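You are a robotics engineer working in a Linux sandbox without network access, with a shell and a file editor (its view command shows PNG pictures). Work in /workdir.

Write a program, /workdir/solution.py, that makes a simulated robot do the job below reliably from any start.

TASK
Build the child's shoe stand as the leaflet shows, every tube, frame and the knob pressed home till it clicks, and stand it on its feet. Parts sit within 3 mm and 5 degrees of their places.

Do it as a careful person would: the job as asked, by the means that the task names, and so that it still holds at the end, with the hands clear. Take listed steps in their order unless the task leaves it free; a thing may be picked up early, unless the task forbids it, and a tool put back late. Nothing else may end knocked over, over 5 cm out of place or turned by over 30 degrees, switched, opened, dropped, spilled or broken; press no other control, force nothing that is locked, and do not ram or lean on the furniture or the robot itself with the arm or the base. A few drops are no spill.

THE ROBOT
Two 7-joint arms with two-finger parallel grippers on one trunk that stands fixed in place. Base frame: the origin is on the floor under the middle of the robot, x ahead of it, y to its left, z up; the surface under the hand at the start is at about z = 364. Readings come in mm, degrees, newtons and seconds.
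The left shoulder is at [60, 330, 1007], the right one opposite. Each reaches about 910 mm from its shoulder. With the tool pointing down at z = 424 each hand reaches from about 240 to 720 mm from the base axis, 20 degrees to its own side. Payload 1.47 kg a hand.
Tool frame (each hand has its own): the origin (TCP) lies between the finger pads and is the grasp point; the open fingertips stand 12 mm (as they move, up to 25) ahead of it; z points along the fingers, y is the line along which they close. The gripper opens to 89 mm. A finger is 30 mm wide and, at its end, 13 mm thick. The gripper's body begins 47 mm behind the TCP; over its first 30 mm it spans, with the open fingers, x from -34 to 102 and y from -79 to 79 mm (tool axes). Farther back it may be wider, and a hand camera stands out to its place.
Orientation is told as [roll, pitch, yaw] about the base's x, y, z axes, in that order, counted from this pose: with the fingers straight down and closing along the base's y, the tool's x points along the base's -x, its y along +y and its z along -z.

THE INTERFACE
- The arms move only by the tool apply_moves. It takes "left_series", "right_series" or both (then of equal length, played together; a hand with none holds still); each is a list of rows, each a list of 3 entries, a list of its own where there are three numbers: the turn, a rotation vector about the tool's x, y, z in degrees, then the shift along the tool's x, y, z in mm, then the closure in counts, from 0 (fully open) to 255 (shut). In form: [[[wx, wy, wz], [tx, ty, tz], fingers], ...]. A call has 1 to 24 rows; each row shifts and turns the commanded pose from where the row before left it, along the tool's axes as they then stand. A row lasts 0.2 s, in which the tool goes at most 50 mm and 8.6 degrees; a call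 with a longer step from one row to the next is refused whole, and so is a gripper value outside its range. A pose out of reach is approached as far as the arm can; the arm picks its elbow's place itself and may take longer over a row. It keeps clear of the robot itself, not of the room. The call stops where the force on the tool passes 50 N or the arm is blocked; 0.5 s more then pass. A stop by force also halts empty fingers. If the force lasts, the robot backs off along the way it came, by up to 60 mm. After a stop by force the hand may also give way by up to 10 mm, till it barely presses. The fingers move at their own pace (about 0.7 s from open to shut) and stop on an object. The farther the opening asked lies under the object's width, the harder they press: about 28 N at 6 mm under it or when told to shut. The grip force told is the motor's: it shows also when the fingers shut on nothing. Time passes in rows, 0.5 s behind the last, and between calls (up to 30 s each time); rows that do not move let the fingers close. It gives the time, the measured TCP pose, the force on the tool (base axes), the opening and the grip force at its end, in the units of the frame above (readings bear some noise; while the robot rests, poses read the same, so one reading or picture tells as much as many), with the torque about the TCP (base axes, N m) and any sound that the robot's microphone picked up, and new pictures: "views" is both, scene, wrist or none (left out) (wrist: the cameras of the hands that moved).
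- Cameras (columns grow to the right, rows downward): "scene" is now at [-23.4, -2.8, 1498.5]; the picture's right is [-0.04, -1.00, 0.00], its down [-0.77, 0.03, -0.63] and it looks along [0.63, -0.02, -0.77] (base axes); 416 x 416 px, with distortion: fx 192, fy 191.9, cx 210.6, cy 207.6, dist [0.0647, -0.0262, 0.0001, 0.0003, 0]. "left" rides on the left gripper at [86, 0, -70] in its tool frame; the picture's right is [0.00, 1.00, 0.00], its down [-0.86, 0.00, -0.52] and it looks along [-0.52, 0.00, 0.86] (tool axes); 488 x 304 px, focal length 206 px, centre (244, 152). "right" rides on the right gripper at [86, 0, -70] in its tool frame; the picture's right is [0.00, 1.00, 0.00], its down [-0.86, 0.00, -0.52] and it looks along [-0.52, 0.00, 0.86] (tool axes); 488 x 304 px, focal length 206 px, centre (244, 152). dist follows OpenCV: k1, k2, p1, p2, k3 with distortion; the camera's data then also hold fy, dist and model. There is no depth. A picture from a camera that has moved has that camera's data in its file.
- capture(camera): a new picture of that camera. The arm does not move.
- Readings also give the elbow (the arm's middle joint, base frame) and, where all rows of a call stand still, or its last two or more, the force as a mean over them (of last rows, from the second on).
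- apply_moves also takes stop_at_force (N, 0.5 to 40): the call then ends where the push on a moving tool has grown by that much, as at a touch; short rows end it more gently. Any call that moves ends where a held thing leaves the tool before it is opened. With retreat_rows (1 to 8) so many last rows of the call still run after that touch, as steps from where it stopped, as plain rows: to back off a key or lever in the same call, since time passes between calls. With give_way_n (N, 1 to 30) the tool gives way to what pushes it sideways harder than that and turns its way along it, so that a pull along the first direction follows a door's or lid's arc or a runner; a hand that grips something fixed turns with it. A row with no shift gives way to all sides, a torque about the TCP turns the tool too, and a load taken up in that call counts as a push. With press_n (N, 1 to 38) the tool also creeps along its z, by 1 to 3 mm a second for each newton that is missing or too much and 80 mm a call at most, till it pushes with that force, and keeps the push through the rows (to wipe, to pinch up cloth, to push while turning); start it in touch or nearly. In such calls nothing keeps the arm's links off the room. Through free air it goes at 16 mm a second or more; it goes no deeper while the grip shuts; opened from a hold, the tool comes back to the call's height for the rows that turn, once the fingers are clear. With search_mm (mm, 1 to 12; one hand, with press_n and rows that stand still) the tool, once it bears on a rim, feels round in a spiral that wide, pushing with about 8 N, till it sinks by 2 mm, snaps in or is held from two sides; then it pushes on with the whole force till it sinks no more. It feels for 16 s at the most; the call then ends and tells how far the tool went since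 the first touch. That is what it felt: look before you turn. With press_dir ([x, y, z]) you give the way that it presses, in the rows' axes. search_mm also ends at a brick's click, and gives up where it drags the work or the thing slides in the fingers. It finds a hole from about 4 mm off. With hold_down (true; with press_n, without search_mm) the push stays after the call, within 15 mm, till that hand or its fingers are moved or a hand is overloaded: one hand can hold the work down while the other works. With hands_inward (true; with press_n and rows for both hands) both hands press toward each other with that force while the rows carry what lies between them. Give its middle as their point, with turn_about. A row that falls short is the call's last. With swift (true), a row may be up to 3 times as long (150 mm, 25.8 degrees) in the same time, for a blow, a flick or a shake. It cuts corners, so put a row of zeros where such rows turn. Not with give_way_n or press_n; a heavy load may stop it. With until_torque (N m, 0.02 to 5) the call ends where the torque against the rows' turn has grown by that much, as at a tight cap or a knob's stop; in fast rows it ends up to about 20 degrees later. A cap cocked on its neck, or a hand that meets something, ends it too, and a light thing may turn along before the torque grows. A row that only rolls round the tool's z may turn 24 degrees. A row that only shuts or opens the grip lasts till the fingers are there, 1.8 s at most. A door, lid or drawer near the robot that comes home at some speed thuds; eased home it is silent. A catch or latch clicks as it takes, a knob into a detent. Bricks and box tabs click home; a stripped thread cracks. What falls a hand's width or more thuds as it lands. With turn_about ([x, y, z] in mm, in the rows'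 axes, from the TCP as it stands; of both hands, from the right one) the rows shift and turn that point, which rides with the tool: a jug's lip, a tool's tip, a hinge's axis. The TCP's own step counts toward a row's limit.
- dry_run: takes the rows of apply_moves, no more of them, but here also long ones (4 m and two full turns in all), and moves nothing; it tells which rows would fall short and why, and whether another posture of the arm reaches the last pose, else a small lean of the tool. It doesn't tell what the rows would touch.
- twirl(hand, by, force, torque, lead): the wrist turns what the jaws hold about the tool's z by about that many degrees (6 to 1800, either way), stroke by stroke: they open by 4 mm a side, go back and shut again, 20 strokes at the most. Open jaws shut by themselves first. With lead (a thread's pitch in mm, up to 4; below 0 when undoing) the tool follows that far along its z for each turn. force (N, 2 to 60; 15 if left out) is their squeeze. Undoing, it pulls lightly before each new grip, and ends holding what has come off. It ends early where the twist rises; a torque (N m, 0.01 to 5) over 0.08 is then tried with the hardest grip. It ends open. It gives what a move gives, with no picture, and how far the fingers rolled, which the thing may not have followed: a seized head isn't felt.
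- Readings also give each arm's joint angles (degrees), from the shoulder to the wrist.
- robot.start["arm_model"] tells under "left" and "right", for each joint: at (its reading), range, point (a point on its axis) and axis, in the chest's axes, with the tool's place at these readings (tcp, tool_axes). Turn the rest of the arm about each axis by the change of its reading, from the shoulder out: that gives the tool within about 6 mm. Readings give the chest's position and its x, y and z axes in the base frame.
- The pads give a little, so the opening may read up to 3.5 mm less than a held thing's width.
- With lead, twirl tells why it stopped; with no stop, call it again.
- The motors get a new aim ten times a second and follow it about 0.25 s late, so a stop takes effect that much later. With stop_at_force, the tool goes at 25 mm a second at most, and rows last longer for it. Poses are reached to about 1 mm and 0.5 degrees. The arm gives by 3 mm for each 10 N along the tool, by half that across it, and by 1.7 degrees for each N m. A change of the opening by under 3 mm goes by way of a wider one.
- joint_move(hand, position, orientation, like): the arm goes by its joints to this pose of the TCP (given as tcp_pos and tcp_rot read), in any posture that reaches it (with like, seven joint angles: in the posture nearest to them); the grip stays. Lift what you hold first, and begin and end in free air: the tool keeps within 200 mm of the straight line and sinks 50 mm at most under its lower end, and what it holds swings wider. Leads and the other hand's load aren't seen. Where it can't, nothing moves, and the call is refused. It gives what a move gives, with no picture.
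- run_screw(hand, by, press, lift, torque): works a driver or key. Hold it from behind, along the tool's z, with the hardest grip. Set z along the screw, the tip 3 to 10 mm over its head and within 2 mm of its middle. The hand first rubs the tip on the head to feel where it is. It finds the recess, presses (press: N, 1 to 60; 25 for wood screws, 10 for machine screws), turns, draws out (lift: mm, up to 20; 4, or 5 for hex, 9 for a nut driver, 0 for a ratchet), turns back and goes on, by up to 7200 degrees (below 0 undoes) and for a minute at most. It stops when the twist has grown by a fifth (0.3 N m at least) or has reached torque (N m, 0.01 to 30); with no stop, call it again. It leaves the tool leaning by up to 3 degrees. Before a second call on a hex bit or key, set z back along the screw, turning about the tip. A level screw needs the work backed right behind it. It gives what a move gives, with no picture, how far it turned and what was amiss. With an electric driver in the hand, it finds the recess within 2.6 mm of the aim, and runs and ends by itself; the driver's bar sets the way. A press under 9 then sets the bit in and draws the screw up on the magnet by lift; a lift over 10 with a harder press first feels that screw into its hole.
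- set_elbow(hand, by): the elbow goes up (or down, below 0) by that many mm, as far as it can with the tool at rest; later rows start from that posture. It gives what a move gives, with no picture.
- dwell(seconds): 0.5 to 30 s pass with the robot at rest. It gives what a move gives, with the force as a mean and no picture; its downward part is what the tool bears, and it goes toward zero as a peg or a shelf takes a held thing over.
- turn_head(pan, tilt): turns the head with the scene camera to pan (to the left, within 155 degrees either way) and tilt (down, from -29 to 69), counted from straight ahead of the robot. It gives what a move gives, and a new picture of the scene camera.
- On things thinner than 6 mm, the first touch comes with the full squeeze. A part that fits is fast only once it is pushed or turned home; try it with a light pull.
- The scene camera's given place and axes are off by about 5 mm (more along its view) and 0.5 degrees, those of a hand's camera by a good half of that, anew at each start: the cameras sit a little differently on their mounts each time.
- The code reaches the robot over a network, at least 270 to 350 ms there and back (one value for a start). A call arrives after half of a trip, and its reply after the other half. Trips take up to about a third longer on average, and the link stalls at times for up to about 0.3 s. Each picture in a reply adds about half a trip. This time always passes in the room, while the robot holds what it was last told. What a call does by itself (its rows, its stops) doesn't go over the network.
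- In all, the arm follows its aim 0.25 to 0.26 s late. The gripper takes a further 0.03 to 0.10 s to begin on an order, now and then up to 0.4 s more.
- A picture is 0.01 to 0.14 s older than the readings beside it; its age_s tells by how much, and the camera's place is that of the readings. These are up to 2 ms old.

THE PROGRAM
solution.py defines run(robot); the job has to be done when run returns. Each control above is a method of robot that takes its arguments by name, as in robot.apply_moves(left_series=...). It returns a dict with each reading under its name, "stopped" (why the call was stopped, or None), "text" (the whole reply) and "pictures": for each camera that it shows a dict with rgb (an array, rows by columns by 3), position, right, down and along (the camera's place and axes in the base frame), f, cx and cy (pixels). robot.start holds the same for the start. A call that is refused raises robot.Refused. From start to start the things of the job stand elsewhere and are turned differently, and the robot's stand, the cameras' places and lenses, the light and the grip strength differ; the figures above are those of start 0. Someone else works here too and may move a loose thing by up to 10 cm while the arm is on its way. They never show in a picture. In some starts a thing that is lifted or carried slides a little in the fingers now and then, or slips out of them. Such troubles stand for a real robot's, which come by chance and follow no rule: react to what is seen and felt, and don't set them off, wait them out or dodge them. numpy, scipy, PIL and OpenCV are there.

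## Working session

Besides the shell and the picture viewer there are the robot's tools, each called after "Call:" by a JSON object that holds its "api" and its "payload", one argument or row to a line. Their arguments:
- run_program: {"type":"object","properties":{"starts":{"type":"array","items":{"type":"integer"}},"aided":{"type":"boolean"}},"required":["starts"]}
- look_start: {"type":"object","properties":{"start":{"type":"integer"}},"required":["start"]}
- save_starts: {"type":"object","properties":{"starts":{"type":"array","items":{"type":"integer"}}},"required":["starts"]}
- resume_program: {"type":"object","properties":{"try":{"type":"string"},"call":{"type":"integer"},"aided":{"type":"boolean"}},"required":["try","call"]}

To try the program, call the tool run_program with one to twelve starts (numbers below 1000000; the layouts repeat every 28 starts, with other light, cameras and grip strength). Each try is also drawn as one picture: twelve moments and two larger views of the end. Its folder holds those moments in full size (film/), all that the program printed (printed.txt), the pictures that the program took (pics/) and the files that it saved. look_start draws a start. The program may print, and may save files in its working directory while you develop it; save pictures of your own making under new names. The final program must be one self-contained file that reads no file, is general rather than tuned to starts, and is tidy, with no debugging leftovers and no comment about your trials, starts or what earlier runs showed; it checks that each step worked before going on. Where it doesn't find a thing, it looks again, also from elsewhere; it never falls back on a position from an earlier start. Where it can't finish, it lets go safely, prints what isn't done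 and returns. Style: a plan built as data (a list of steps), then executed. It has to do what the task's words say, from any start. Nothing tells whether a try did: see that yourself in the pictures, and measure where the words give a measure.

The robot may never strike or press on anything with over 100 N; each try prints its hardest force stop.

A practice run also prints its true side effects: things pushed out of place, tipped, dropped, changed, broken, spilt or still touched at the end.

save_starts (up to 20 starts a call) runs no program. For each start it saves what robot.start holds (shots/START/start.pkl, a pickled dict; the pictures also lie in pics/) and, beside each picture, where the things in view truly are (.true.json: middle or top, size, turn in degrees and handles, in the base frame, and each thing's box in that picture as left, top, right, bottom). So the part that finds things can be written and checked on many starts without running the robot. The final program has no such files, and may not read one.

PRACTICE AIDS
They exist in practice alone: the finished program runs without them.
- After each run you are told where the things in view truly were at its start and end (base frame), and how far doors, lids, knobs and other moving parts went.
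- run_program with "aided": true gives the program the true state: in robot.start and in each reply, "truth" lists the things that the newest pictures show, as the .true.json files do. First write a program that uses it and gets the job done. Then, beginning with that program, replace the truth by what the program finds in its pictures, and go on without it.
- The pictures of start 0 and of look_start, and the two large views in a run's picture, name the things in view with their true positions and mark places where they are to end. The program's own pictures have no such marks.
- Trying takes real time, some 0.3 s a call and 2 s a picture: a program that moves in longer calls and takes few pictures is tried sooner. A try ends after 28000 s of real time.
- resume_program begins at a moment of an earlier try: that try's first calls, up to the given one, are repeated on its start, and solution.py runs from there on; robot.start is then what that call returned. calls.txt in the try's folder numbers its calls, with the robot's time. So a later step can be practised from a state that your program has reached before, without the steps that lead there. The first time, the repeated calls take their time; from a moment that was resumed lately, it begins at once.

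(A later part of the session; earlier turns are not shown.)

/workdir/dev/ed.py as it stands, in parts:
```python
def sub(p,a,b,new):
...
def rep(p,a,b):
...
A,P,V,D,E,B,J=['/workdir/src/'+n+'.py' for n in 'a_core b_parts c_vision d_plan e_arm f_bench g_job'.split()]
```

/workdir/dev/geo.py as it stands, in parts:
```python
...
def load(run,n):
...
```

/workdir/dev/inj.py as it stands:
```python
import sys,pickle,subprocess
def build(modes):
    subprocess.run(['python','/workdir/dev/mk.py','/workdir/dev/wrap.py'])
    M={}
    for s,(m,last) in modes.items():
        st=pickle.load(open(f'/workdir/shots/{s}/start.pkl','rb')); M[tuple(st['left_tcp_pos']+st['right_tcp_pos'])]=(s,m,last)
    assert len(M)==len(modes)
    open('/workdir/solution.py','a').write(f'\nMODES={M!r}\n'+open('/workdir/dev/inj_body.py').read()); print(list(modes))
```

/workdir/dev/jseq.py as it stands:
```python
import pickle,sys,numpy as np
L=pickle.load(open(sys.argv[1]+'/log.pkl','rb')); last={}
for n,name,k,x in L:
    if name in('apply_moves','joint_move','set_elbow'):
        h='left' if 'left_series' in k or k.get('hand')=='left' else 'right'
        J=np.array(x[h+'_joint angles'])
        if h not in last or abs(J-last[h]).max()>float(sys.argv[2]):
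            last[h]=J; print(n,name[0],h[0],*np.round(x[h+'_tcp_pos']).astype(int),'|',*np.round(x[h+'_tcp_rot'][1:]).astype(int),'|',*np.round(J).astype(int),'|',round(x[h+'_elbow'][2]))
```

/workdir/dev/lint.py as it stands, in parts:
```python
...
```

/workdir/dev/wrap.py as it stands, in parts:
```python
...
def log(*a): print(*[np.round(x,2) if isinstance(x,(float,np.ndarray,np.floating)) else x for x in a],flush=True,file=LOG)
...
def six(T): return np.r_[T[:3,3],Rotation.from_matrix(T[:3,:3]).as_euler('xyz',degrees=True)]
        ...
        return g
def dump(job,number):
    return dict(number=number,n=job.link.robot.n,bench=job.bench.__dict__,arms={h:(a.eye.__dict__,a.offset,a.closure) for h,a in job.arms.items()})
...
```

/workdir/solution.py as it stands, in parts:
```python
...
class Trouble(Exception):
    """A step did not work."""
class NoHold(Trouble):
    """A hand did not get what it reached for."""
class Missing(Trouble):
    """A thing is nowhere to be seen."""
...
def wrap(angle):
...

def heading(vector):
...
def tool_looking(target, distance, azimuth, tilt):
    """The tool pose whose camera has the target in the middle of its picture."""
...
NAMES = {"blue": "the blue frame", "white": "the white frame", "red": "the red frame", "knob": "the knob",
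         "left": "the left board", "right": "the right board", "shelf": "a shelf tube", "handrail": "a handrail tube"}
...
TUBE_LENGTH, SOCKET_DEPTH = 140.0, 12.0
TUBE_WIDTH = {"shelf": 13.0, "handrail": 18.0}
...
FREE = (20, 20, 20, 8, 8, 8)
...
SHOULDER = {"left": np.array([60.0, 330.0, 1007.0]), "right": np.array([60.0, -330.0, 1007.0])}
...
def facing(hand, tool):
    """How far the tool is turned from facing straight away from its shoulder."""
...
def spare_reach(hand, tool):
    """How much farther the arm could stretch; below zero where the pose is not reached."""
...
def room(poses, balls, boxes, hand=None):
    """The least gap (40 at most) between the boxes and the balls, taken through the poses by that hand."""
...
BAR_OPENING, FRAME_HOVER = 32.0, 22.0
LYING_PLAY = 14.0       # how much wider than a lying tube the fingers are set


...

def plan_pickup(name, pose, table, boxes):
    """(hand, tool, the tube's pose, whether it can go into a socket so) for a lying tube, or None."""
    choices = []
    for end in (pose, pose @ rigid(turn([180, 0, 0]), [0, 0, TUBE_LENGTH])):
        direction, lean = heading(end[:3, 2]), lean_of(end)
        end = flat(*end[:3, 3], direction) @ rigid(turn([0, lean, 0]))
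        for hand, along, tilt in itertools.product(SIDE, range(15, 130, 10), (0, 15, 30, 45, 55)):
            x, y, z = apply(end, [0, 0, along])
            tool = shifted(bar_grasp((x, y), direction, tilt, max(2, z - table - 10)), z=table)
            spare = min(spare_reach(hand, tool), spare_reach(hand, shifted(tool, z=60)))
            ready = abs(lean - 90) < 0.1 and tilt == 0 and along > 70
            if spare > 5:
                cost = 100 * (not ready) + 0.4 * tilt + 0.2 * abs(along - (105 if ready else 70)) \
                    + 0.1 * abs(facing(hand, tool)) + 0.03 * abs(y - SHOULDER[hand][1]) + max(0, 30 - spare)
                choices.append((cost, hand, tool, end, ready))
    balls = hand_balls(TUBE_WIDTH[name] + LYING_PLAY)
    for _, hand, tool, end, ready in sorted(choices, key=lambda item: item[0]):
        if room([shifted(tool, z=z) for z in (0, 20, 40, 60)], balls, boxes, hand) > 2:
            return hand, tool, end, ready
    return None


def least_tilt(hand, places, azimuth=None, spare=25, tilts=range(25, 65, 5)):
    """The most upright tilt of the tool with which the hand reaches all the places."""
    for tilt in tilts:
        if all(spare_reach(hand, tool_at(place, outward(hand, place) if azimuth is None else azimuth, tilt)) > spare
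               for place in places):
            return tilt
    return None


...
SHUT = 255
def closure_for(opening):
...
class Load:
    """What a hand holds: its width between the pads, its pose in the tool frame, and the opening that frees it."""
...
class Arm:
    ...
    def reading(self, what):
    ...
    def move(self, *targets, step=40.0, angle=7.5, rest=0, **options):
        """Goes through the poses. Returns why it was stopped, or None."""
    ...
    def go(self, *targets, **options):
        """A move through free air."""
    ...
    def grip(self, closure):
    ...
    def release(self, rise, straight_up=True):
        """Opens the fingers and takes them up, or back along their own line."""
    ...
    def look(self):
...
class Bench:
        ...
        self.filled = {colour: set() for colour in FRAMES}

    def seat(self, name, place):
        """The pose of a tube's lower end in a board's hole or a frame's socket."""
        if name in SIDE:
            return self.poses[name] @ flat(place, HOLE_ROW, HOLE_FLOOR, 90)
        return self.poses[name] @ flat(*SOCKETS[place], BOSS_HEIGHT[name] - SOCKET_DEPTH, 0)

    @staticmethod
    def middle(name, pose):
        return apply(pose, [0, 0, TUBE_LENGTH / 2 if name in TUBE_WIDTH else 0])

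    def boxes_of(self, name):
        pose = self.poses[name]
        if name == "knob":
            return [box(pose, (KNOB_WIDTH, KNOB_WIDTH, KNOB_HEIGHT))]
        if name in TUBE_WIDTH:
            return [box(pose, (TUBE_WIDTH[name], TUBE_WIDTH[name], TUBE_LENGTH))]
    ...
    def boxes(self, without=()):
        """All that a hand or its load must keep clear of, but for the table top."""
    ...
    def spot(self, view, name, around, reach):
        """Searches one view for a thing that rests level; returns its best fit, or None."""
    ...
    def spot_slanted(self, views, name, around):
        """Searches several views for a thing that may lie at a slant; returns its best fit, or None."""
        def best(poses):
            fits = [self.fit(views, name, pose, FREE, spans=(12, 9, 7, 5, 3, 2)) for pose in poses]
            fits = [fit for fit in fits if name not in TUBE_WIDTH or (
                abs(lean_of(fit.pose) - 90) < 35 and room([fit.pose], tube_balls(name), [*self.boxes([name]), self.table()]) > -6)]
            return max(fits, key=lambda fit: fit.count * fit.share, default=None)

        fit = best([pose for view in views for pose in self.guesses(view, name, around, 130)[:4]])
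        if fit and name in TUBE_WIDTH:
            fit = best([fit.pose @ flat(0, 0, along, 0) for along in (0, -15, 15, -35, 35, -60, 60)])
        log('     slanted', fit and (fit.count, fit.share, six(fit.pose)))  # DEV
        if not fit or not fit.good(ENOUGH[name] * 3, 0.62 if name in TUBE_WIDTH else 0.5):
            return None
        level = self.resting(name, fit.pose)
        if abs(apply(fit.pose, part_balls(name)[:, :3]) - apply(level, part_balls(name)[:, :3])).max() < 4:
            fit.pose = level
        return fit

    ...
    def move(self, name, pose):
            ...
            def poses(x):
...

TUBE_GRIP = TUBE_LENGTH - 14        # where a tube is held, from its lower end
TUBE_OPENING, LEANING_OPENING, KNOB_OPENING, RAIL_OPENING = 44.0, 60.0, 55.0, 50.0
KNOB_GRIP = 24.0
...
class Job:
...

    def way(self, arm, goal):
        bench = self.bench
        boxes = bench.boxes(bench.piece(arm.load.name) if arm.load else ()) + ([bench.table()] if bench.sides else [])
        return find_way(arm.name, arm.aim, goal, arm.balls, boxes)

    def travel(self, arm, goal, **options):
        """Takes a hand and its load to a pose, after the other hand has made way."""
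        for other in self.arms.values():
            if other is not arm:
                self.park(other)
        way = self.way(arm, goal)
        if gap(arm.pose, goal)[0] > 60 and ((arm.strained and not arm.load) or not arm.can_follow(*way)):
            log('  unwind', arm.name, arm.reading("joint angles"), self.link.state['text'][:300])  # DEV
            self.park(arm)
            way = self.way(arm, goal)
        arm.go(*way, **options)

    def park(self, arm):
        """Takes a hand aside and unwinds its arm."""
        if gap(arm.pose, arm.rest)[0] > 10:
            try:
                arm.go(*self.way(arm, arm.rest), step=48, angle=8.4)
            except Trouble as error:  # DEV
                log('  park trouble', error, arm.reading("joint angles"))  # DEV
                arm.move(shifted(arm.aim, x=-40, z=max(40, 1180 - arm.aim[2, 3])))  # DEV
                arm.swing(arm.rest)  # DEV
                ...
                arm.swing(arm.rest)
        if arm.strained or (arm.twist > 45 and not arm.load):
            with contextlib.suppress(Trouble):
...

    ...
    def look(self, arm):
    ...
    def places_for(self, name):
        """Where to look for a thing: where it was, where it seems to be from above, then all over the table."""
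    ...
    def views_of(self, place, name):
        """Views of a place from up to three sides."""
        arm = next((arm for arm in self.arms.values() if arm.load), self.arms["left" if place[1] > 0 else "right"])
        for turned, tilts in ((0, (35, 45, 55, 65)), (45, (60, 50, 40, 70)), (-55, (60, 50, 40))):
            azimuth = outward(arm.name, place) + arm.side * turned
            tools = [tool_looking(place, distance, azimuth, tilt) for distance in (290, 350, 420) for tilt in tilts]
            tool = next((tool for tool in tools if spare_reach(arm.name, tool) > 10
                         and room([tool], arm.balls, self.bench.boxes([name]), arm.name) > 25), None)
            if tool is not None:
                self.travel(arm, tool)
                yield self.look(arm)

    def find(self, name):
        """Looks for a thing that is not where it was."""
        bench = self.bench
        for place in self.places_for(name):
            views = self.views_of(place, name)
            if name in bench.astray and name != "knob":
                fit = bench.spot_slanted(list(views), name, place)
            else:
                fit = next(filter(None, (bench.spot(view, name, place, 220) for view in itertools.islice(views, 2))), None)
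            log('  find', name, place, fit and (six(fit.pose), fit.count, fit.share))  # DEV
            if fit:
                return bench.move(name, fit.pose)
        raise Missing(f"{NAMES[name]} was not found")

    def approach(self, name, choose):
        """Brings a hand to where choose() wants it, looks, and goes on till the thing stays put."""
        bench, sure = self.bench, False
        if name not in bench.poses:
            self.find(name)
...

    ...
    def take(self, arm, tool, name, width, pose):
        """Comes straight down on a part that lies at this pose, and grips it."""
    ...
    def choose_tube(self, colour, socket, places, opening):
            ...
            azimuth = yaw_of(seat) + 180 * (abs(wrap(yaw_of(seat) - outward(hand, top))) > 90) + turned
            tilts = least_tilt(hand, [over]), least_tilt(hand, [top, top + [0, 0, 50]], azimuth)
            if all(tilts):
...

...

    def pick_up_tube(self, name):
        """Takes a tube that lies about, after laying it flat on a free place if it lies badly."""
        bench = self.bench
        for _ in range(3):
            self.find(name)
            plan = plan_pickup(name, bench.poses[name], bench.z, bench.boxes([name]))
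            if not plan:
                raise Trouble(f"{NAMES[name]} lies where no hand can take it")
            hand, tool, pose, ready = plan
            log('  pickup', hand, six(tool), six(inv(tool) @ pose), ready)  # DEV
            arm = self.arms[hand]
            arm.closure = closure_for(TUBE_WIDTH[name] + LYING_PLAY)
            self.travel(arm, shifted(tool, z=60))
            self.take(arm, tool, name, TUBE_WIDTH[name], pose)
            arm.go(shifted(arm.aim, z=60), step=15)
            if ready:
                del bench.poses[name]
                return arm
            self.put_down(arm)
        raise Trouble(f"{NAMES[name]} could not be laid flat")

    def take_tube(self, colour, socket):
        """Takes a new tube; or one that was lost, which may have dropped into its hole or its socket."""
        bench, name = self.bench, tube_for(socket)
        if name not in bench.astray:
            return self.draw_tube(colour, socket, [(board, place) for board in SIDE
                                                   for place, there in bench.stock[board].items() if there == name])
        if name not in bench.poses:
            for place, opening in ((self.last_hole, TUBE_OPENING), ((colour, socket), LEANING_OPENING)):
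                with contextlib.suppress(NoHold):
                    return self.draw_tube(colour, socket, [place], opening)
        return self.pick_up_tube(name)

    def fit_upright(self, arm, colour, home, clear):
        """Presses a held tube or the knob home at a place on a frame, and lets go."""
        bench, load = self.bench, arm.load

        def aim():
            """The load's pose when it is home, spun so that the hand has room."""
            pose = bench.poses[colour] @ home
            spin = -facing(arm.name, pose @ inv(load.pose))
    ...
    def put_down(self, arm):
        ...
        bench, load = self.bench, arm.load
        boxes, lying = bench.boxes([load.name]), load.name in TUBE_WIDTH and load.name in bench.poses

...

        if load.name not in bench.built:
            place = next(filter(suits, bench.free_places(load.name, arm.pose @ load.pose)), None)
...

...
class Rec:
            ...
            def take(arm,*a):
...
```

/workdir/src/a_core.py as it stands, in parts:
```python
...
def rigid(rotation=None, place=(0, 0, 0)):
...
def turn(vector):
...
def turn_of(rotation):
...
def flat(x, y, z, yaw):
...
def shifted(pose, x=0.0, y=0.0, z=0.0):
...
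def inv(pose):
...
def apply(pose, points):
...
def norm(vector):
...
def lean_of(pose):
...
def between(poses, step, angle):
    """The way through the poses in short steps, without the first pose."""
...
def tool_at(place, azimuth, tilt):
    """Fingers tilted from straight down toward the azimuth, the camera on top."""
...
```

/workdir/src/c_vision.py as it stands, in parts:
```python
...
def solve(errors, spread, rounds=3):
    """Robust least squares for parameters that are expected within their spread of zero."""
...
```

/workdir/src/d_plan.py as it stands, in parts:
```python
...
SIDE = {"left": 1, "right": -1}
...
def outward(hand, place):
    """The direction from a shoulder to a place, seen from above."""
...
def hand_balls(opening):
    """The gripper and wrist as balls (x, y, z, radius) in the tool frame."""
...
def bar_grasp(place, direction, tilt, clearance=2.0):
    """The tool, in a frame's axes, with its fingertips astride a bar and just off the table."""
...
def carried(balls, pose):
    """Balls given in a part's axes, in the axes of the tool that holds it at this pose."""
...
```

```bash
cd /workdir; cat dev/mk.py dev/ed.py; cat > dev/ik.py <<'E'
import pickle,numpy as np
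from scipy.spatial.transform import Rotation as Ro
st=pickle.load(open('/workdir/shots/50020/start.pkl','rb')); AM=st['arm_model']
def fk(hand,q):
    m=AM[hand]; T=np.eye(4); J=[]; P=[]
    for a,p,ax,qq in zip(m['at'],m['point'],m['axis'],q):
        p=np.array(p)+[0,0,1007]; ax=np.array(ax)/np.linalg.norm(ax)
        J.append((T[:3,:3]@ax,T[:3,:3]@p+T[:3,3]))
        R=Ro.from_rotvec(ax*np.radians(qq-a)).as_matrix(); S=np.eye(4); S[:3,:3]=R; S[:3,3]=p-R@p; T=T@S
    E=np.eye(4); E[:3,:3]=np.array(m['tool_axes']).T; E[:3,3]=np.array(m['tcp'])+[0,0,1007]
    return T@E,J
def ik(hand,target,q,it=60):
    q=np.array(q,float); lo,hi=np.array(AM[hand]['range']).T
    for _ in range(it):
        T,J=fk(hand,q); e=np.r_[(target[:3,3]-T[:3,3])/300,Ro.from_matrix(target[:3,:3]@T[:3,:3].T).as_rotvec()]
        if np.linalg.norm(e)<1e-4: break
        A=np.array([np.r_[np.cross(a,T[:3,3]-p)/300,a] for a,p in J]).T
        d=A.T@np.linalg.solve(A@A.T+1e-3*np.eye(6),e); d*=min(1,0.2/abs(d).max()); q=np.clip(q+np.degrees(d),lo,hi)
    return q,np.linalg.norm(e)
E
cat > dev/t8.py <<'E'
import sys; sys.path.insert(0,'/workdir/dev')
from ik import *
exec(''.join(open(f'/workdir/src/{f}.py').read() for f in ('a_core','b_parts','c_vision','d_plan')))
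np.set_printoptions(suppress=True,linewidth=200)
place=np.array([590,0,1170.])
def handover(giver,taker,held,tilt,EASY,W):
    def strain(hand, tool):
        return norm(turn_of(inv(tool_at(place, outward(hand, place), EASY)) @ tool) * [1, 1, W])
    ch=[]
    for turned, lean, roll, side in itertools.product(range(-60, 61, 15), range(0, 91, 15), range(-120, 121, 15), (90, -90)):
        tube = tool_at([0,0,0], outward(giver, place) + turned, lean) @ flat(0, 0, 0, roll) @ held
        tube = shifted(tube, *(place - apply(tube, [0, 0, 70])))
        tools = tube @ inv(held), tube @ tool_at([0, 0, TUBE_GRIP], side, tilt)
        ch.append((np.hypot(strain(giver, tools[0]), strain(taker, tools[1])), tools))
    return min(ch,key=lambda c:c[0])
TUBE_GRIP=126
def follow(hand,poses):
    rest=tool_at([470, SIDE[hand] * 480, 1100], SIDE[hand] * 20, 20)
    q,e=ik(hand,rest,[-SIDE[hand]*outward(hand,rest[:3,3]),0,0,100,0,70,0],200)
    for p in between([rest,*poses],25,5): q,e=ik(hand,p,q)
    return np.round(q).astype(int),round(e,3),np.round(fk(hand,q)[1][3][1]).astype(int)
for back,t in [(0,0),(0,15),(0,30),(0,45),(0,55),(180,0),(180,15),(180,30)]:
  for tb in (35,55):
    end=flat(0,0,6.5,0)@rigid(turn([0,90,0])); tool=bar_grasp((70,0),back,t); held=inv(tool)@end
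    c,(A,B)=handover('left','right',held,tb,35,0.45)
    a=carried(hand_balls(40),A); b=carried(hand_balls(60),B)
    d=(np.linalg.norm(a[:,None,:3]-b[None,:,:3],axis=2)-a[:,None,3]-b[None,:,3]).min()
    print(back,t,tb,'cost %.0f gap %.0f'%(c,d),'tilts',round(180-lean_of(A)),round(180-lean_of(B)),*follow('left',[A]),*follow('right',[B@flat(0,0,-70,0),B]),np.round((A@held)[:3,2],1))
E
python dev/t8.py
```

```text
import sys,glob,base64
# mk.py wrapper [state.pkl]
src=''.join(open(f).read() for f in sorted(glob.glob('/workdir/src/*.py')))
w=open(sys.argv[1]).read()
w=w.replace('__STATE__',repr(base64.b64encode(open(sys.argv[2],'rb').read()).decode()) if len(sys.argv)>2 else 'None')
open('/workdir/solution.py','w').write(src+w)
def sub(p,a,b,new):
    s=open(p).read(); i=s.index(a); j=s.index(b,i) if b else len(s); open(p,'w').write(s[:i]+new+s[j:])
def rep(p,a,b):
    s=open(p).read(); assert a in s,(p,a); open(p,'w').write(s.replace(a,b))
A,P,V,D,E,B,J=['/workdir/src/'+n+'.py' for n in 'a_core b_parts c_vision d_plan e_arm f_bench g_job'.split()]
0 0 35 cost 42 gap 13 tilts 60 45 [ 30  -7   1 116  50  18 -56] 0.0 [  73  321 1304] [  8  14  10  73  38  72 -21] 0.0 [ 180 -302 1278] [ 0.3 -0.4  0.9]
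0 0 55 cost 41 gap 17 tilts 60 48 [ 24  -4   0 109  61  38 -61] 0.0 [  90  317 1303] [ 8  5 14 90 34 49 -9] 0.0 [ 132 -306 1295] [ 0.5 -0.3  0.8]
0 15 35 cost 51 gap 24 tilts 60 55 [ 29  -4  -5 108  59  38 -75] 0.0 [  91  318 1303] [  8   6   8  89  51  61 -15] 0.0 [ 142 -312 1293] [ 0.3 -0.6  0.7]
0 15 55 cost 48 gap 22 tilts 60 55 [ 23  -4   0 108  60  39 -60] 0.0 [  91  317 1303] [  8   5  11  92  49  51 -10] 0.0 [ 135 -309 1294] [ 0.5 -0.5  0.7]
0 30 35 cost 60 gap 24 tilts 75 55 [  49   -6  -25  114   88   35 -102] 0.0 [  88  332 1303] [  8   6   8  89  51  61 -15] 0.0 [ 142 -312 1293] [ 0.3 -0.6  0.7]
0 30 55 cost 56 gap 22 tilts 60 63 [ 23  -3   1 107  59  39 -59] 0.0 [  94  315 1302] [  8   5   8  96  64  53 -11] 0.0 [ 137 -313 1294] [ 0.6 -0.6  0.5]
0 45 35 cost 68 gap 24 tilts 75 58 [ 37  -5 -14 114  89  37 -87] 0.0 [  87  326 1303] [ 3 19  9 75 55 78 -1] 0.0 [ 204 -315 1267] [ 0.6 -0.7  0.5]
0 45 55 cost 63 gap 22 tilts 75 51 [ 29  -5  -7 114  89  38 -72] 0.0 [  88  322 1303] [ 4 14 13 80 45 65 12] 0.0 [ 180 -311 1279] [ 0.7 -0.6  0.4]
0 55 35 cost 74 gap 26 tilts 75 66 [ 37  -5 -15 114  89  37 -87] 0.0 [  87  326 1303] [ 2 18  8 81 65 78 -3] 0.0 [ 199 -319 1270] [ 0.6 -0.8  0.3]
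0 55 55 cost 67 gap 24 tilts 75 57 [ 30  -5  -7 114  89  38 -72] 0.0 [  87  322 1303] [ 3 12 12 87 54 63 12] 0.0 [ 169 -314 1283] [ 0.7 -0.7  0.3]
180 0 35 cost 76 gap 22 tilts 30 73 [ 7 26 23 55 17 88 25] 0.0 [ 229  290 1249] [-28 -20  50 133 -39 -20 -66] 0.0 [  20 -264 1294] [-1.  0.  0.]
180 0 55 cost 74 gap 20 tilts 30 71 [ 7 26 21 55 18 88 10] 0.0 [ 228  289 1249] [-10 -11  36 132 -36 -18 -76] 0.0 [  49 -297 1303] [-1.   0.3 -0.1]
180 15 35 cost 65 gap 20 tilts 15 73 [ 20  41  21  25  -2 107  18] 0.055 [ 269  234 1196] [-38 -30  62 125 -47  -4 -23] 0.0 [  -9 -218 1274] [-0.9  0.3  0.2]
180 15 55 cost 64 gap 17 tilts 30 63 [ 8 28 21 51 17 89 11] 0.0 [ 237  286 1242] [ 26 -10   7 126 -29   2 -72] 0.0 [  56 -326 1305] [-0.9  0.4  0.1]
180 30 35 cost 55 gap 14 tilts 15 61 [ 21  45  22  18  -4 110  18] 0.067 [ 278  223 1179] [ -5 -12  40 116 -40  20 -33] 0.0 [  40 -295 1302] [-0.8  0.4  0.4]
180 30 55 cost 56 gap 11 tilts 15 67 [ 19  40  23  27  -2 105   4] 0.068 [ 267  237 1200] [-20 -14  51 120 -41   4 -25] 0.0 [  39 -279 1299] [-0.7  0.6  0.4]
```

```bash
cd /workdir; python dev/jseq.py runs/020_start50029 25 | sed -n 12,60p
```

```text
24 a r 646 -73 976 | 28 -95 | -16 31 42 88 6 56 -69 | 1237
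26 a r 641 -130 978 | 25 125 | 24 25 4 86 -29 69 93 | 1251
29 a r 562 -168 977 | 55 -160 | -78 -18 78 144 -56 -32 55 | 1291
31 a r 468 -480 1101 | 20 160 | -134 -29 82 91 -141 -76 148 | 1268
32 j r 470 -481 1099 | 20 160 | -24 -24 3 125 2 59 -1 | 1297
34 a l 675 -33 820 | 20 -176 | 18 49 22 77 -40 45 60 | 1162
43 a l 609 9 794 | 21 90 | -19 58 57 94 -38 44 -45 | 1139
51 a l 636 197 922 | 25 -129 | -5 23 30 101 -43 59 96 | 1258
58 a l 724 -40 924 | 25 151 | 3 53 45 66 -45 50 20 | 1149
63 a l 470 480 1101 | 20 -160 | -58 -28 30 124 19 62 -15 | 1287
65 a l 635 198 920 | 25 -129 | -103 -42 111 103 21 50 56 | 1208
72 a l 469 477 1101 | 20 -160 | -56 -29 29 125 18 61 -14 | 1287
74 a r 724 -41 923 | 25 180 | 10 40 22 78 -35 46 46 | 1202
83 a r 470 -480 1100 | 20 160 | -25 -24 4 125 2 59 -2 | 1296
85 a l 633 96 927 | 35 158 | -24 21 45 119 -44 15 33 | 1268
88 a l 567 31 889 | 60 -157 | 24 24 25 116 -89 62 131 | 1254
90 a l 469 480 1101 | 20 -160 | 15 -28 -28 124 -18 61 14 | 1289
91 a l 657 170 906 | 50 103 | 128 -50 -113 107 6 35 -83 | 1180
94 a l 675 -16 832 | 15 108 | 175 -61 -128 71 -40 56 -27 | 1123
99 a l 746 406 785 | 7 138 | 145 -63 -134 68 -40 60 -32 | 1110
103 a l 471 480 1103 | 20 -160 | 100 36 -136 122 33 68 -26 | 1264
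104 j l 470 479 1101 | 20 -160 | -19 -24 -1 125 0 59 0 | 1294
105 a l 700 399 930 | 35 -174 | -10 18 4 116 -6 11 5 | 1270
107 a l 708 354 926 | 40 -129 | 34 28 -34 103 -33 34 82 | 1247
110 a l 667 495 891 | 60 132 | -32 71 -14 43 -104 -80 70 | 1057
112 a l 472 479 1102 | 20 -160 | 18 7 -43 87 -174 -68 176 | 1294
113 j l 470 480 1101 | 20 -160 | -21 -24 1 125 0 59 0 | 1296
114 a l 723 427 829 | 0 -42 | -15 49 11 68 -9 64 134 | 1162
119 a l 714 42 895 | 60 -157 | 16 33 9 98 -140 21 159 | 1227
120 a l 712 -24 900 | 87 -169 | 24 39 6 103 -175 50 175 | 1205
123 a l 602 32 925 | 35 151 | 50 34 -36 85 -142 -36 150 | 1229
126 a l 709 -32 902 | 90 41 | 68 84 -63 97 15 -59 57 | 1015
137 a l 600 33 923 | 35 151 | 65 43 -63 90 -113 -45 132 | 1202
140 a l 716 -31 902 | 90 40 | 64 79 -55 94 14 -60 48 | 1033
143 a l 609 30 924 | 35 151 | 63 43 -60 87 -116 -44 134 | 1202
146 a l 716 -32 900 | 90 77 | 62 77 -52 94 13 -60 45 | 1042
156 a l 607 31 925 | 35 151 | 2 17 26 120 -26 11 19 | 1275
159 a l 717 -31 901 | 90 38 | 54 69 -37 93 10 -62 30 | 1070
169 a l 608 28 924 | 35 151 | -4 19 32 119 -33 12 25 | 1268
172 a l 716 -32 903 | 89 33 | 60 75 -50 94 12 -61 42 | 1048
181 a l 722 -30 881 | 88 1 | 39 69 -16 87 6 -66 11 | 1062
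182 a l 682 -30 1179 | 88 4 | 46 24 -18 107 2 -42 5 | 1255
183 j l 470 479 1101 | 20 -160 | -18 -24 -2 125 -1 59 1 | 1297
185 a l 718 -32 901 | 89 20 | 21 63 12 91 -2 -64 -11 | 1093
188 a l 609 30 923 | 35 152 | 44 16 -14 120 14 10 -11 | 1277
191 a l 717 -33 902 | 89 -19 | 16 64 20 92 -4 -64 -16 | 1088
200 a l 610 30 924 | 35 152 | 52 17 -22 120 22 10 -16 | 1272
203 a l 716 -32 902 | 90 44 | 9 67 31 92 -6 -63 -26 | 1079
214 a l 608 29 923 | 35 152 | 61 18 -31 119 32 11 -24 | 1269
```

```bash
cd /workdir; cp -r src bak/src_020; cd dev; cat > /tmp/e1.py <<'E'
import sys; sys.path.insert(0,'/workdir/dev')
from ed import *
sub(D,'def plan_pickup(','def least_tilt(','''def lying_grasp(pose, table, along, back, tilt):
    """The tool with its fingertips astride a lying tube, so far from the tube's lower end."""
    x, y, z = apply(pose, [0, 0, along])
    return shifted(bar_grasp((x, y), heading(pose[:3, 2]) + back, tilt, max(2, z - table - 11)), z=table)


def plan_pickup(name, pose, table, boxes):
    """(hand, the tube's pose with its upper end left free, grasp, opening) for a lying tube, or None."""
    choices = []
    for hand, end, along, (back, tilt) in itertools.product(
            SIDE, (pose, pose @ rigid(turn([180, 0, 0]), [0, 0, TUBE_LENGTH])), range(6, 71, 8),
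            ((0, 0), (0, 15), (0, 30), (0, 45), (0, 55), (180, 0))):
        tool = lying_grasp(end, table, along, back, tilt)
        spare = min(spare_reach(hand, tool), spare_reach(hand, shifted(tool, z=60)))
        if spare > 5:
            cost = 0.4 * abs(tilt - 10) + 0.2 * back + 0.2 * abs(along - 55) + 0.2 * abs(facing(hand, tool)) \\
                + 0.03 * abs(tool[1, 3] - SHOULDER[hand][1]) + max(0, 30 - spare)
            choices.append((cost, hand, end, (along, back, tilt), tool))
    for play, needed in ((16, 2), (9, 0), (6, -3)):
        opening = TUBE_WIDTH[name] + play
        for _, hand, end, grasp, tool in sorted(choices, key=lambda item: item[0]):
            if room([shifted(tool, z=z) for z in (0, 20, 40, 60)], hand_balls(opening), boxes, hand) > needed:
                return hand, end, grasp, opening
    return None


def plan_handover(giver, taker, held, tilt, place):
    """The giver's tool pose and the taker's grasp for passing a tube on with both arms at ease.

    The two hands close square to each other, so that between them they set the tube straight.
    """
    def strain(hand, tool):
        return norm(turn_of(inv(tool_at(place, outward(hand, place), 35)) @ tool) * [1, 1, 0.45]) ** 2

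    choices = []
    for turned, lean, roll, side in itertools.product(range(-60, 61, 15), range(30, 76, 15), range(-120, 121, 15), (90, -90)):
        tool = tool_at([0, 0, 0], outward(giver, place) + turned, lean) @ flat(0, 0, 0, roll)
        tool = shifted(tool, *(place - apply(tool @ held, [0, 0, TUBE_LENGTH / 2])))
        grasp = tool_at([0, 0, TUBE_GRIP], side, tilt)
        choices.append((strain(giver, tool) + strain(taker, tool @ held @ grasp), tool, grasp))
    return min(choices, key=lambda item: item[0])[1:]


''')
rep(D,'''LYING_PLAY = 14.0       # how much wider than a lying tube the fingers are set
''','''TUBE_GRIP = TUBE_LENGTH - 14        # where a tube is held, from its lower end
''')
rep(J,'''TUBE_GRIP = TUBE_LENGTH - 14        # where a tube is held, from its lower end
''','')
sub(J,'    def pick_up_tube(','    def take_tube(','''    def pick_up_tube(self, name):
        """Takes a tube that lies about; returns the hand that holds it."""
        bench, views = self.bench, self.find(name)
        for _ in range(3):
            plan = plan_pickup(name, bench.poses[name], bench.z, bench.boxes([name]))
            if not plan:
                raise Trouble(f"{NAMES[name]} lies where no hand can take it")
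            hand, before, grasp, opening = plan
            arm = self.arms[hand]
            arm.closure = closure_for(opening)
            self.travel(arm, shifted(lying_grasp(before, bench.z, *grasp), z=60))
            views.append(arm.look())
            pose = bench.fit(views, name, before, FREE).pose
            pose = bench.poses[name] = flat(*pose[:3, 3], heading(pose[:3, 2])) @ rigid(turn([0, lean_of(pose), 0]))
            log('  pickup', hand, grasp, opening, tube_truth(self, name, before), tube_truth(self, name, pose))  # DEV
            if norm(bench.middle(name, pose) - bench.middle(name, before)) < 8:
                break
        self.take(arm, lying_grasp(pose, bench.z, *grasp), name, TUBE_WIDTH[name], pose)
        arm.go(shifted(arm.aim, z=60), step=15)
        return arm

    def hand_over(self, giver, over):
        """Passes a tube that is held crosswise to the other hand, which is to take it over this place."""
        bench, load, taker = self.bench, giver.load, self.other(giver)
        offer, grasp = plan_handover(giver.name, taker.name, load.pose, least_tilt(taker.name, [over]) or 55,
                                     np.array([590, 0, bench.z + 430]))
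        self.travel(giver, offer)
        tool = giver.pose @ load.pose @ grasp
        taker.closure = closure_for(LEANING_OPENING)
        taker.go(tool @ flat(0, 0, -70, 0))
        taker.go(tool, step=10)
        taker.grip(SHUT)
        taker.load = Load(load.name, load.width, inv(grasp), TUBE_OPENING)
        log('  handover', taker.opening, giver.opening, six(inv(tool) @ taker.pose), taker.force, giver.reading("joint angles"), taker.reading("joint angles"))  # DEV
        if not taker.holds:
            taker.release(70, straight_up=False)
            raise NoHold(f"the {taker.name} hand did not get hold of {NAMES[load.name]}")
        giver.release(70, straight_up=False)
        del bench.poses[load.name]
        return taker

''')
rep(J,'''        return self.pick_up_tube(name)
''','''        return self.hand_over(self.pick_up_tube(name), bench.over(colour, socket))
''')
rep(J,'''        bench = self.bench
        over = apply(bench.seat(colour, socket), [0, 0, TUBE_GRIP + 50])
        choices = []
''','''        bench, choices = self.bench, []
''')
rep(J,'least_tilt(hand, [over]), least','least_tilt(hand, [bench.over(colour, socket)]), least')
rep(B,'''    @staticmethod
    def middle''','''    def over(self, colour, socket):
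        """Where the tool is when it holds a tube over a socket."""
        return apply(self.seat(colour, socket), [0, 0, TUBE_GRIP + 50])

    @staticmethod
    def middle''')
rep(J,'''        for other in self.arms.values():
            if other is not arm:
                self.park(other)
        way''','''        self.park(self.other(arm))
        way''')
rep(J,'''    def way(self, arm, goal):''','''    def other(self, arm):
        return self.arms["right" if arm.name == "left" else "left"]

    def way(self, arm, goal):''')
rep(J,'''arm.reading("joint angles"), self.link.state['text'][:300])  # DEV''','''arm.reading("joint angles"), arm.strained)  # DEV''')
rep(J,'arm.twist > 45 and','arm.twist > 20 and')
sub(J,'        for turned, tilts in ((0, (35','    def approach(','''        azimuth = outward(arm.name, place)
        for ahead, aside in ((0, 0), (-70, 110), (-70, -110)):
            target = apply(flat(*place, azimuth), [ahead, arm.side * aside, 0])
            tools = [tool_looking(target, distance, azimuth, tilt) for distance in (290, 350, 420) for tilt in (32, 42, 52, 62)]
            tool = next((tool for tool in tools if spare_reach(arm.name, tool) > 10
                         and room([tool], arm.balls, self.bench.boxes([name]), arm.name) > 25), None)
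            if tool is not None:
                self.travel(arm, tool)
                yield self.look(arm)

    def find(self, name):
        """Looks for a thing that is not where it was; returns the views in which it was found."""
        bench = self.bench
        for place in self.places_for(name):
            views = self.views_of(place, name)
            if name in bench.astray and name != "knob":
                fit = bench.spot_slanted(list(views), name, place)
            else:
                fit = next(filter(None, (bench.spot(view, name, place, 220) for view in views)), None)
            log('  find', name, place, *((six(fit.pose), fit.count, fit.share) if fit else [None]))  # DEV
            if fit:
                bench.move(name, fit.pose)
                return [trace.view for trace in fit.traces]
        raise Missing(f"{NAMES[name]} was not found")

''')
sub(J,'        boxes, lying = bench.boxes','        if load.name not in bench.built:','''        boxes = bench.boxes([load.name])

        def suits(place):
            tools = [shifted(place, z=z) @ inv(load.pose) for z in (0, 30, 60)]
            return spare_reach(arm.name, tools[0]) > 5 and room(tools, hand_balls(load.opening), boxes, arm.name) > 8

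''')
rep(B,"log('     slanted', fit and (fit.count, fit.share, six(fit.pose)))","log('     slanted', *((fit.count, fit.share, six(fit.pose)) if fit else [None]))")
rep('/workdir/dev/wrap.py','def dump(','''def tube_truth(job,name,pose):
    m=apply(pose,[0,0,70]); T=[t for n,nm,k,r in job.link.robot.log[-1:] for t in r.get('truth') or [] if t['name']==name+' tube']
    if not T: return np.round(m),round(lean_of(pose))
    t=min(T,key=lambda t:norm(m-t['centre'])); d=apply(inv(flat(*m,heading(pose[:3,2]))),t['centre'])
    return 'at %s off %s lean %.0f/%.0f'%(np.round(m).astype(int),np.round(d).astype(int),90-abs(90-lean_of(pose)),90-abs(90-t.get('tilt',0)))
def dump(''')
E
python /tmp/e1.py; grep -n "LYING_PLAY\|tube_truth" ../src/*.py; cat > /tmp/b.py <<'E'
import sys; sys.path.insert(0,'/workdir/dev')
from inj import *
build({50020:({2:'d',4:'d'},4),50021:({3:'d',5:'d'},5),50022:({2:'d',3:'d'},3),50025:({2:'d',3:'d'},3),50026:({2:'d',4:'d'},4),50029:({2:'d',3:'d'},3),
 50032:({1:'d'},1),50033:({1:'d'},1),50034:({1:'d'},1),50035:({1:'d',2:'d'},2),50036:({1:'d',3:'d'},3),50037:({1:'d',2:'d'},2)})
E
python /tmp/b.py; cd ..; python -c "import ast;ast.parse(open('solution.py').read())"; python dev/lint.py solution.py | head
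```

```text
../src/g_job.py:396:            log('  pickup', hand, grasp, opening, tube_truth(self, name, before), tube_truth(self, name, pose))  # DEV
[50020, 50021, 50022, 50025, 50026, 50029, 50032, 50033, 50034, 50035, 50036, 50037]
unused local side bar
unused local angles drum
unused local side finger_pieces
unused local shape __init__
unused local span __init__
unused local elbow arm_balls
unused local x standing_place
unused local target views_of
unused local spin aim
unused local places grasp
```

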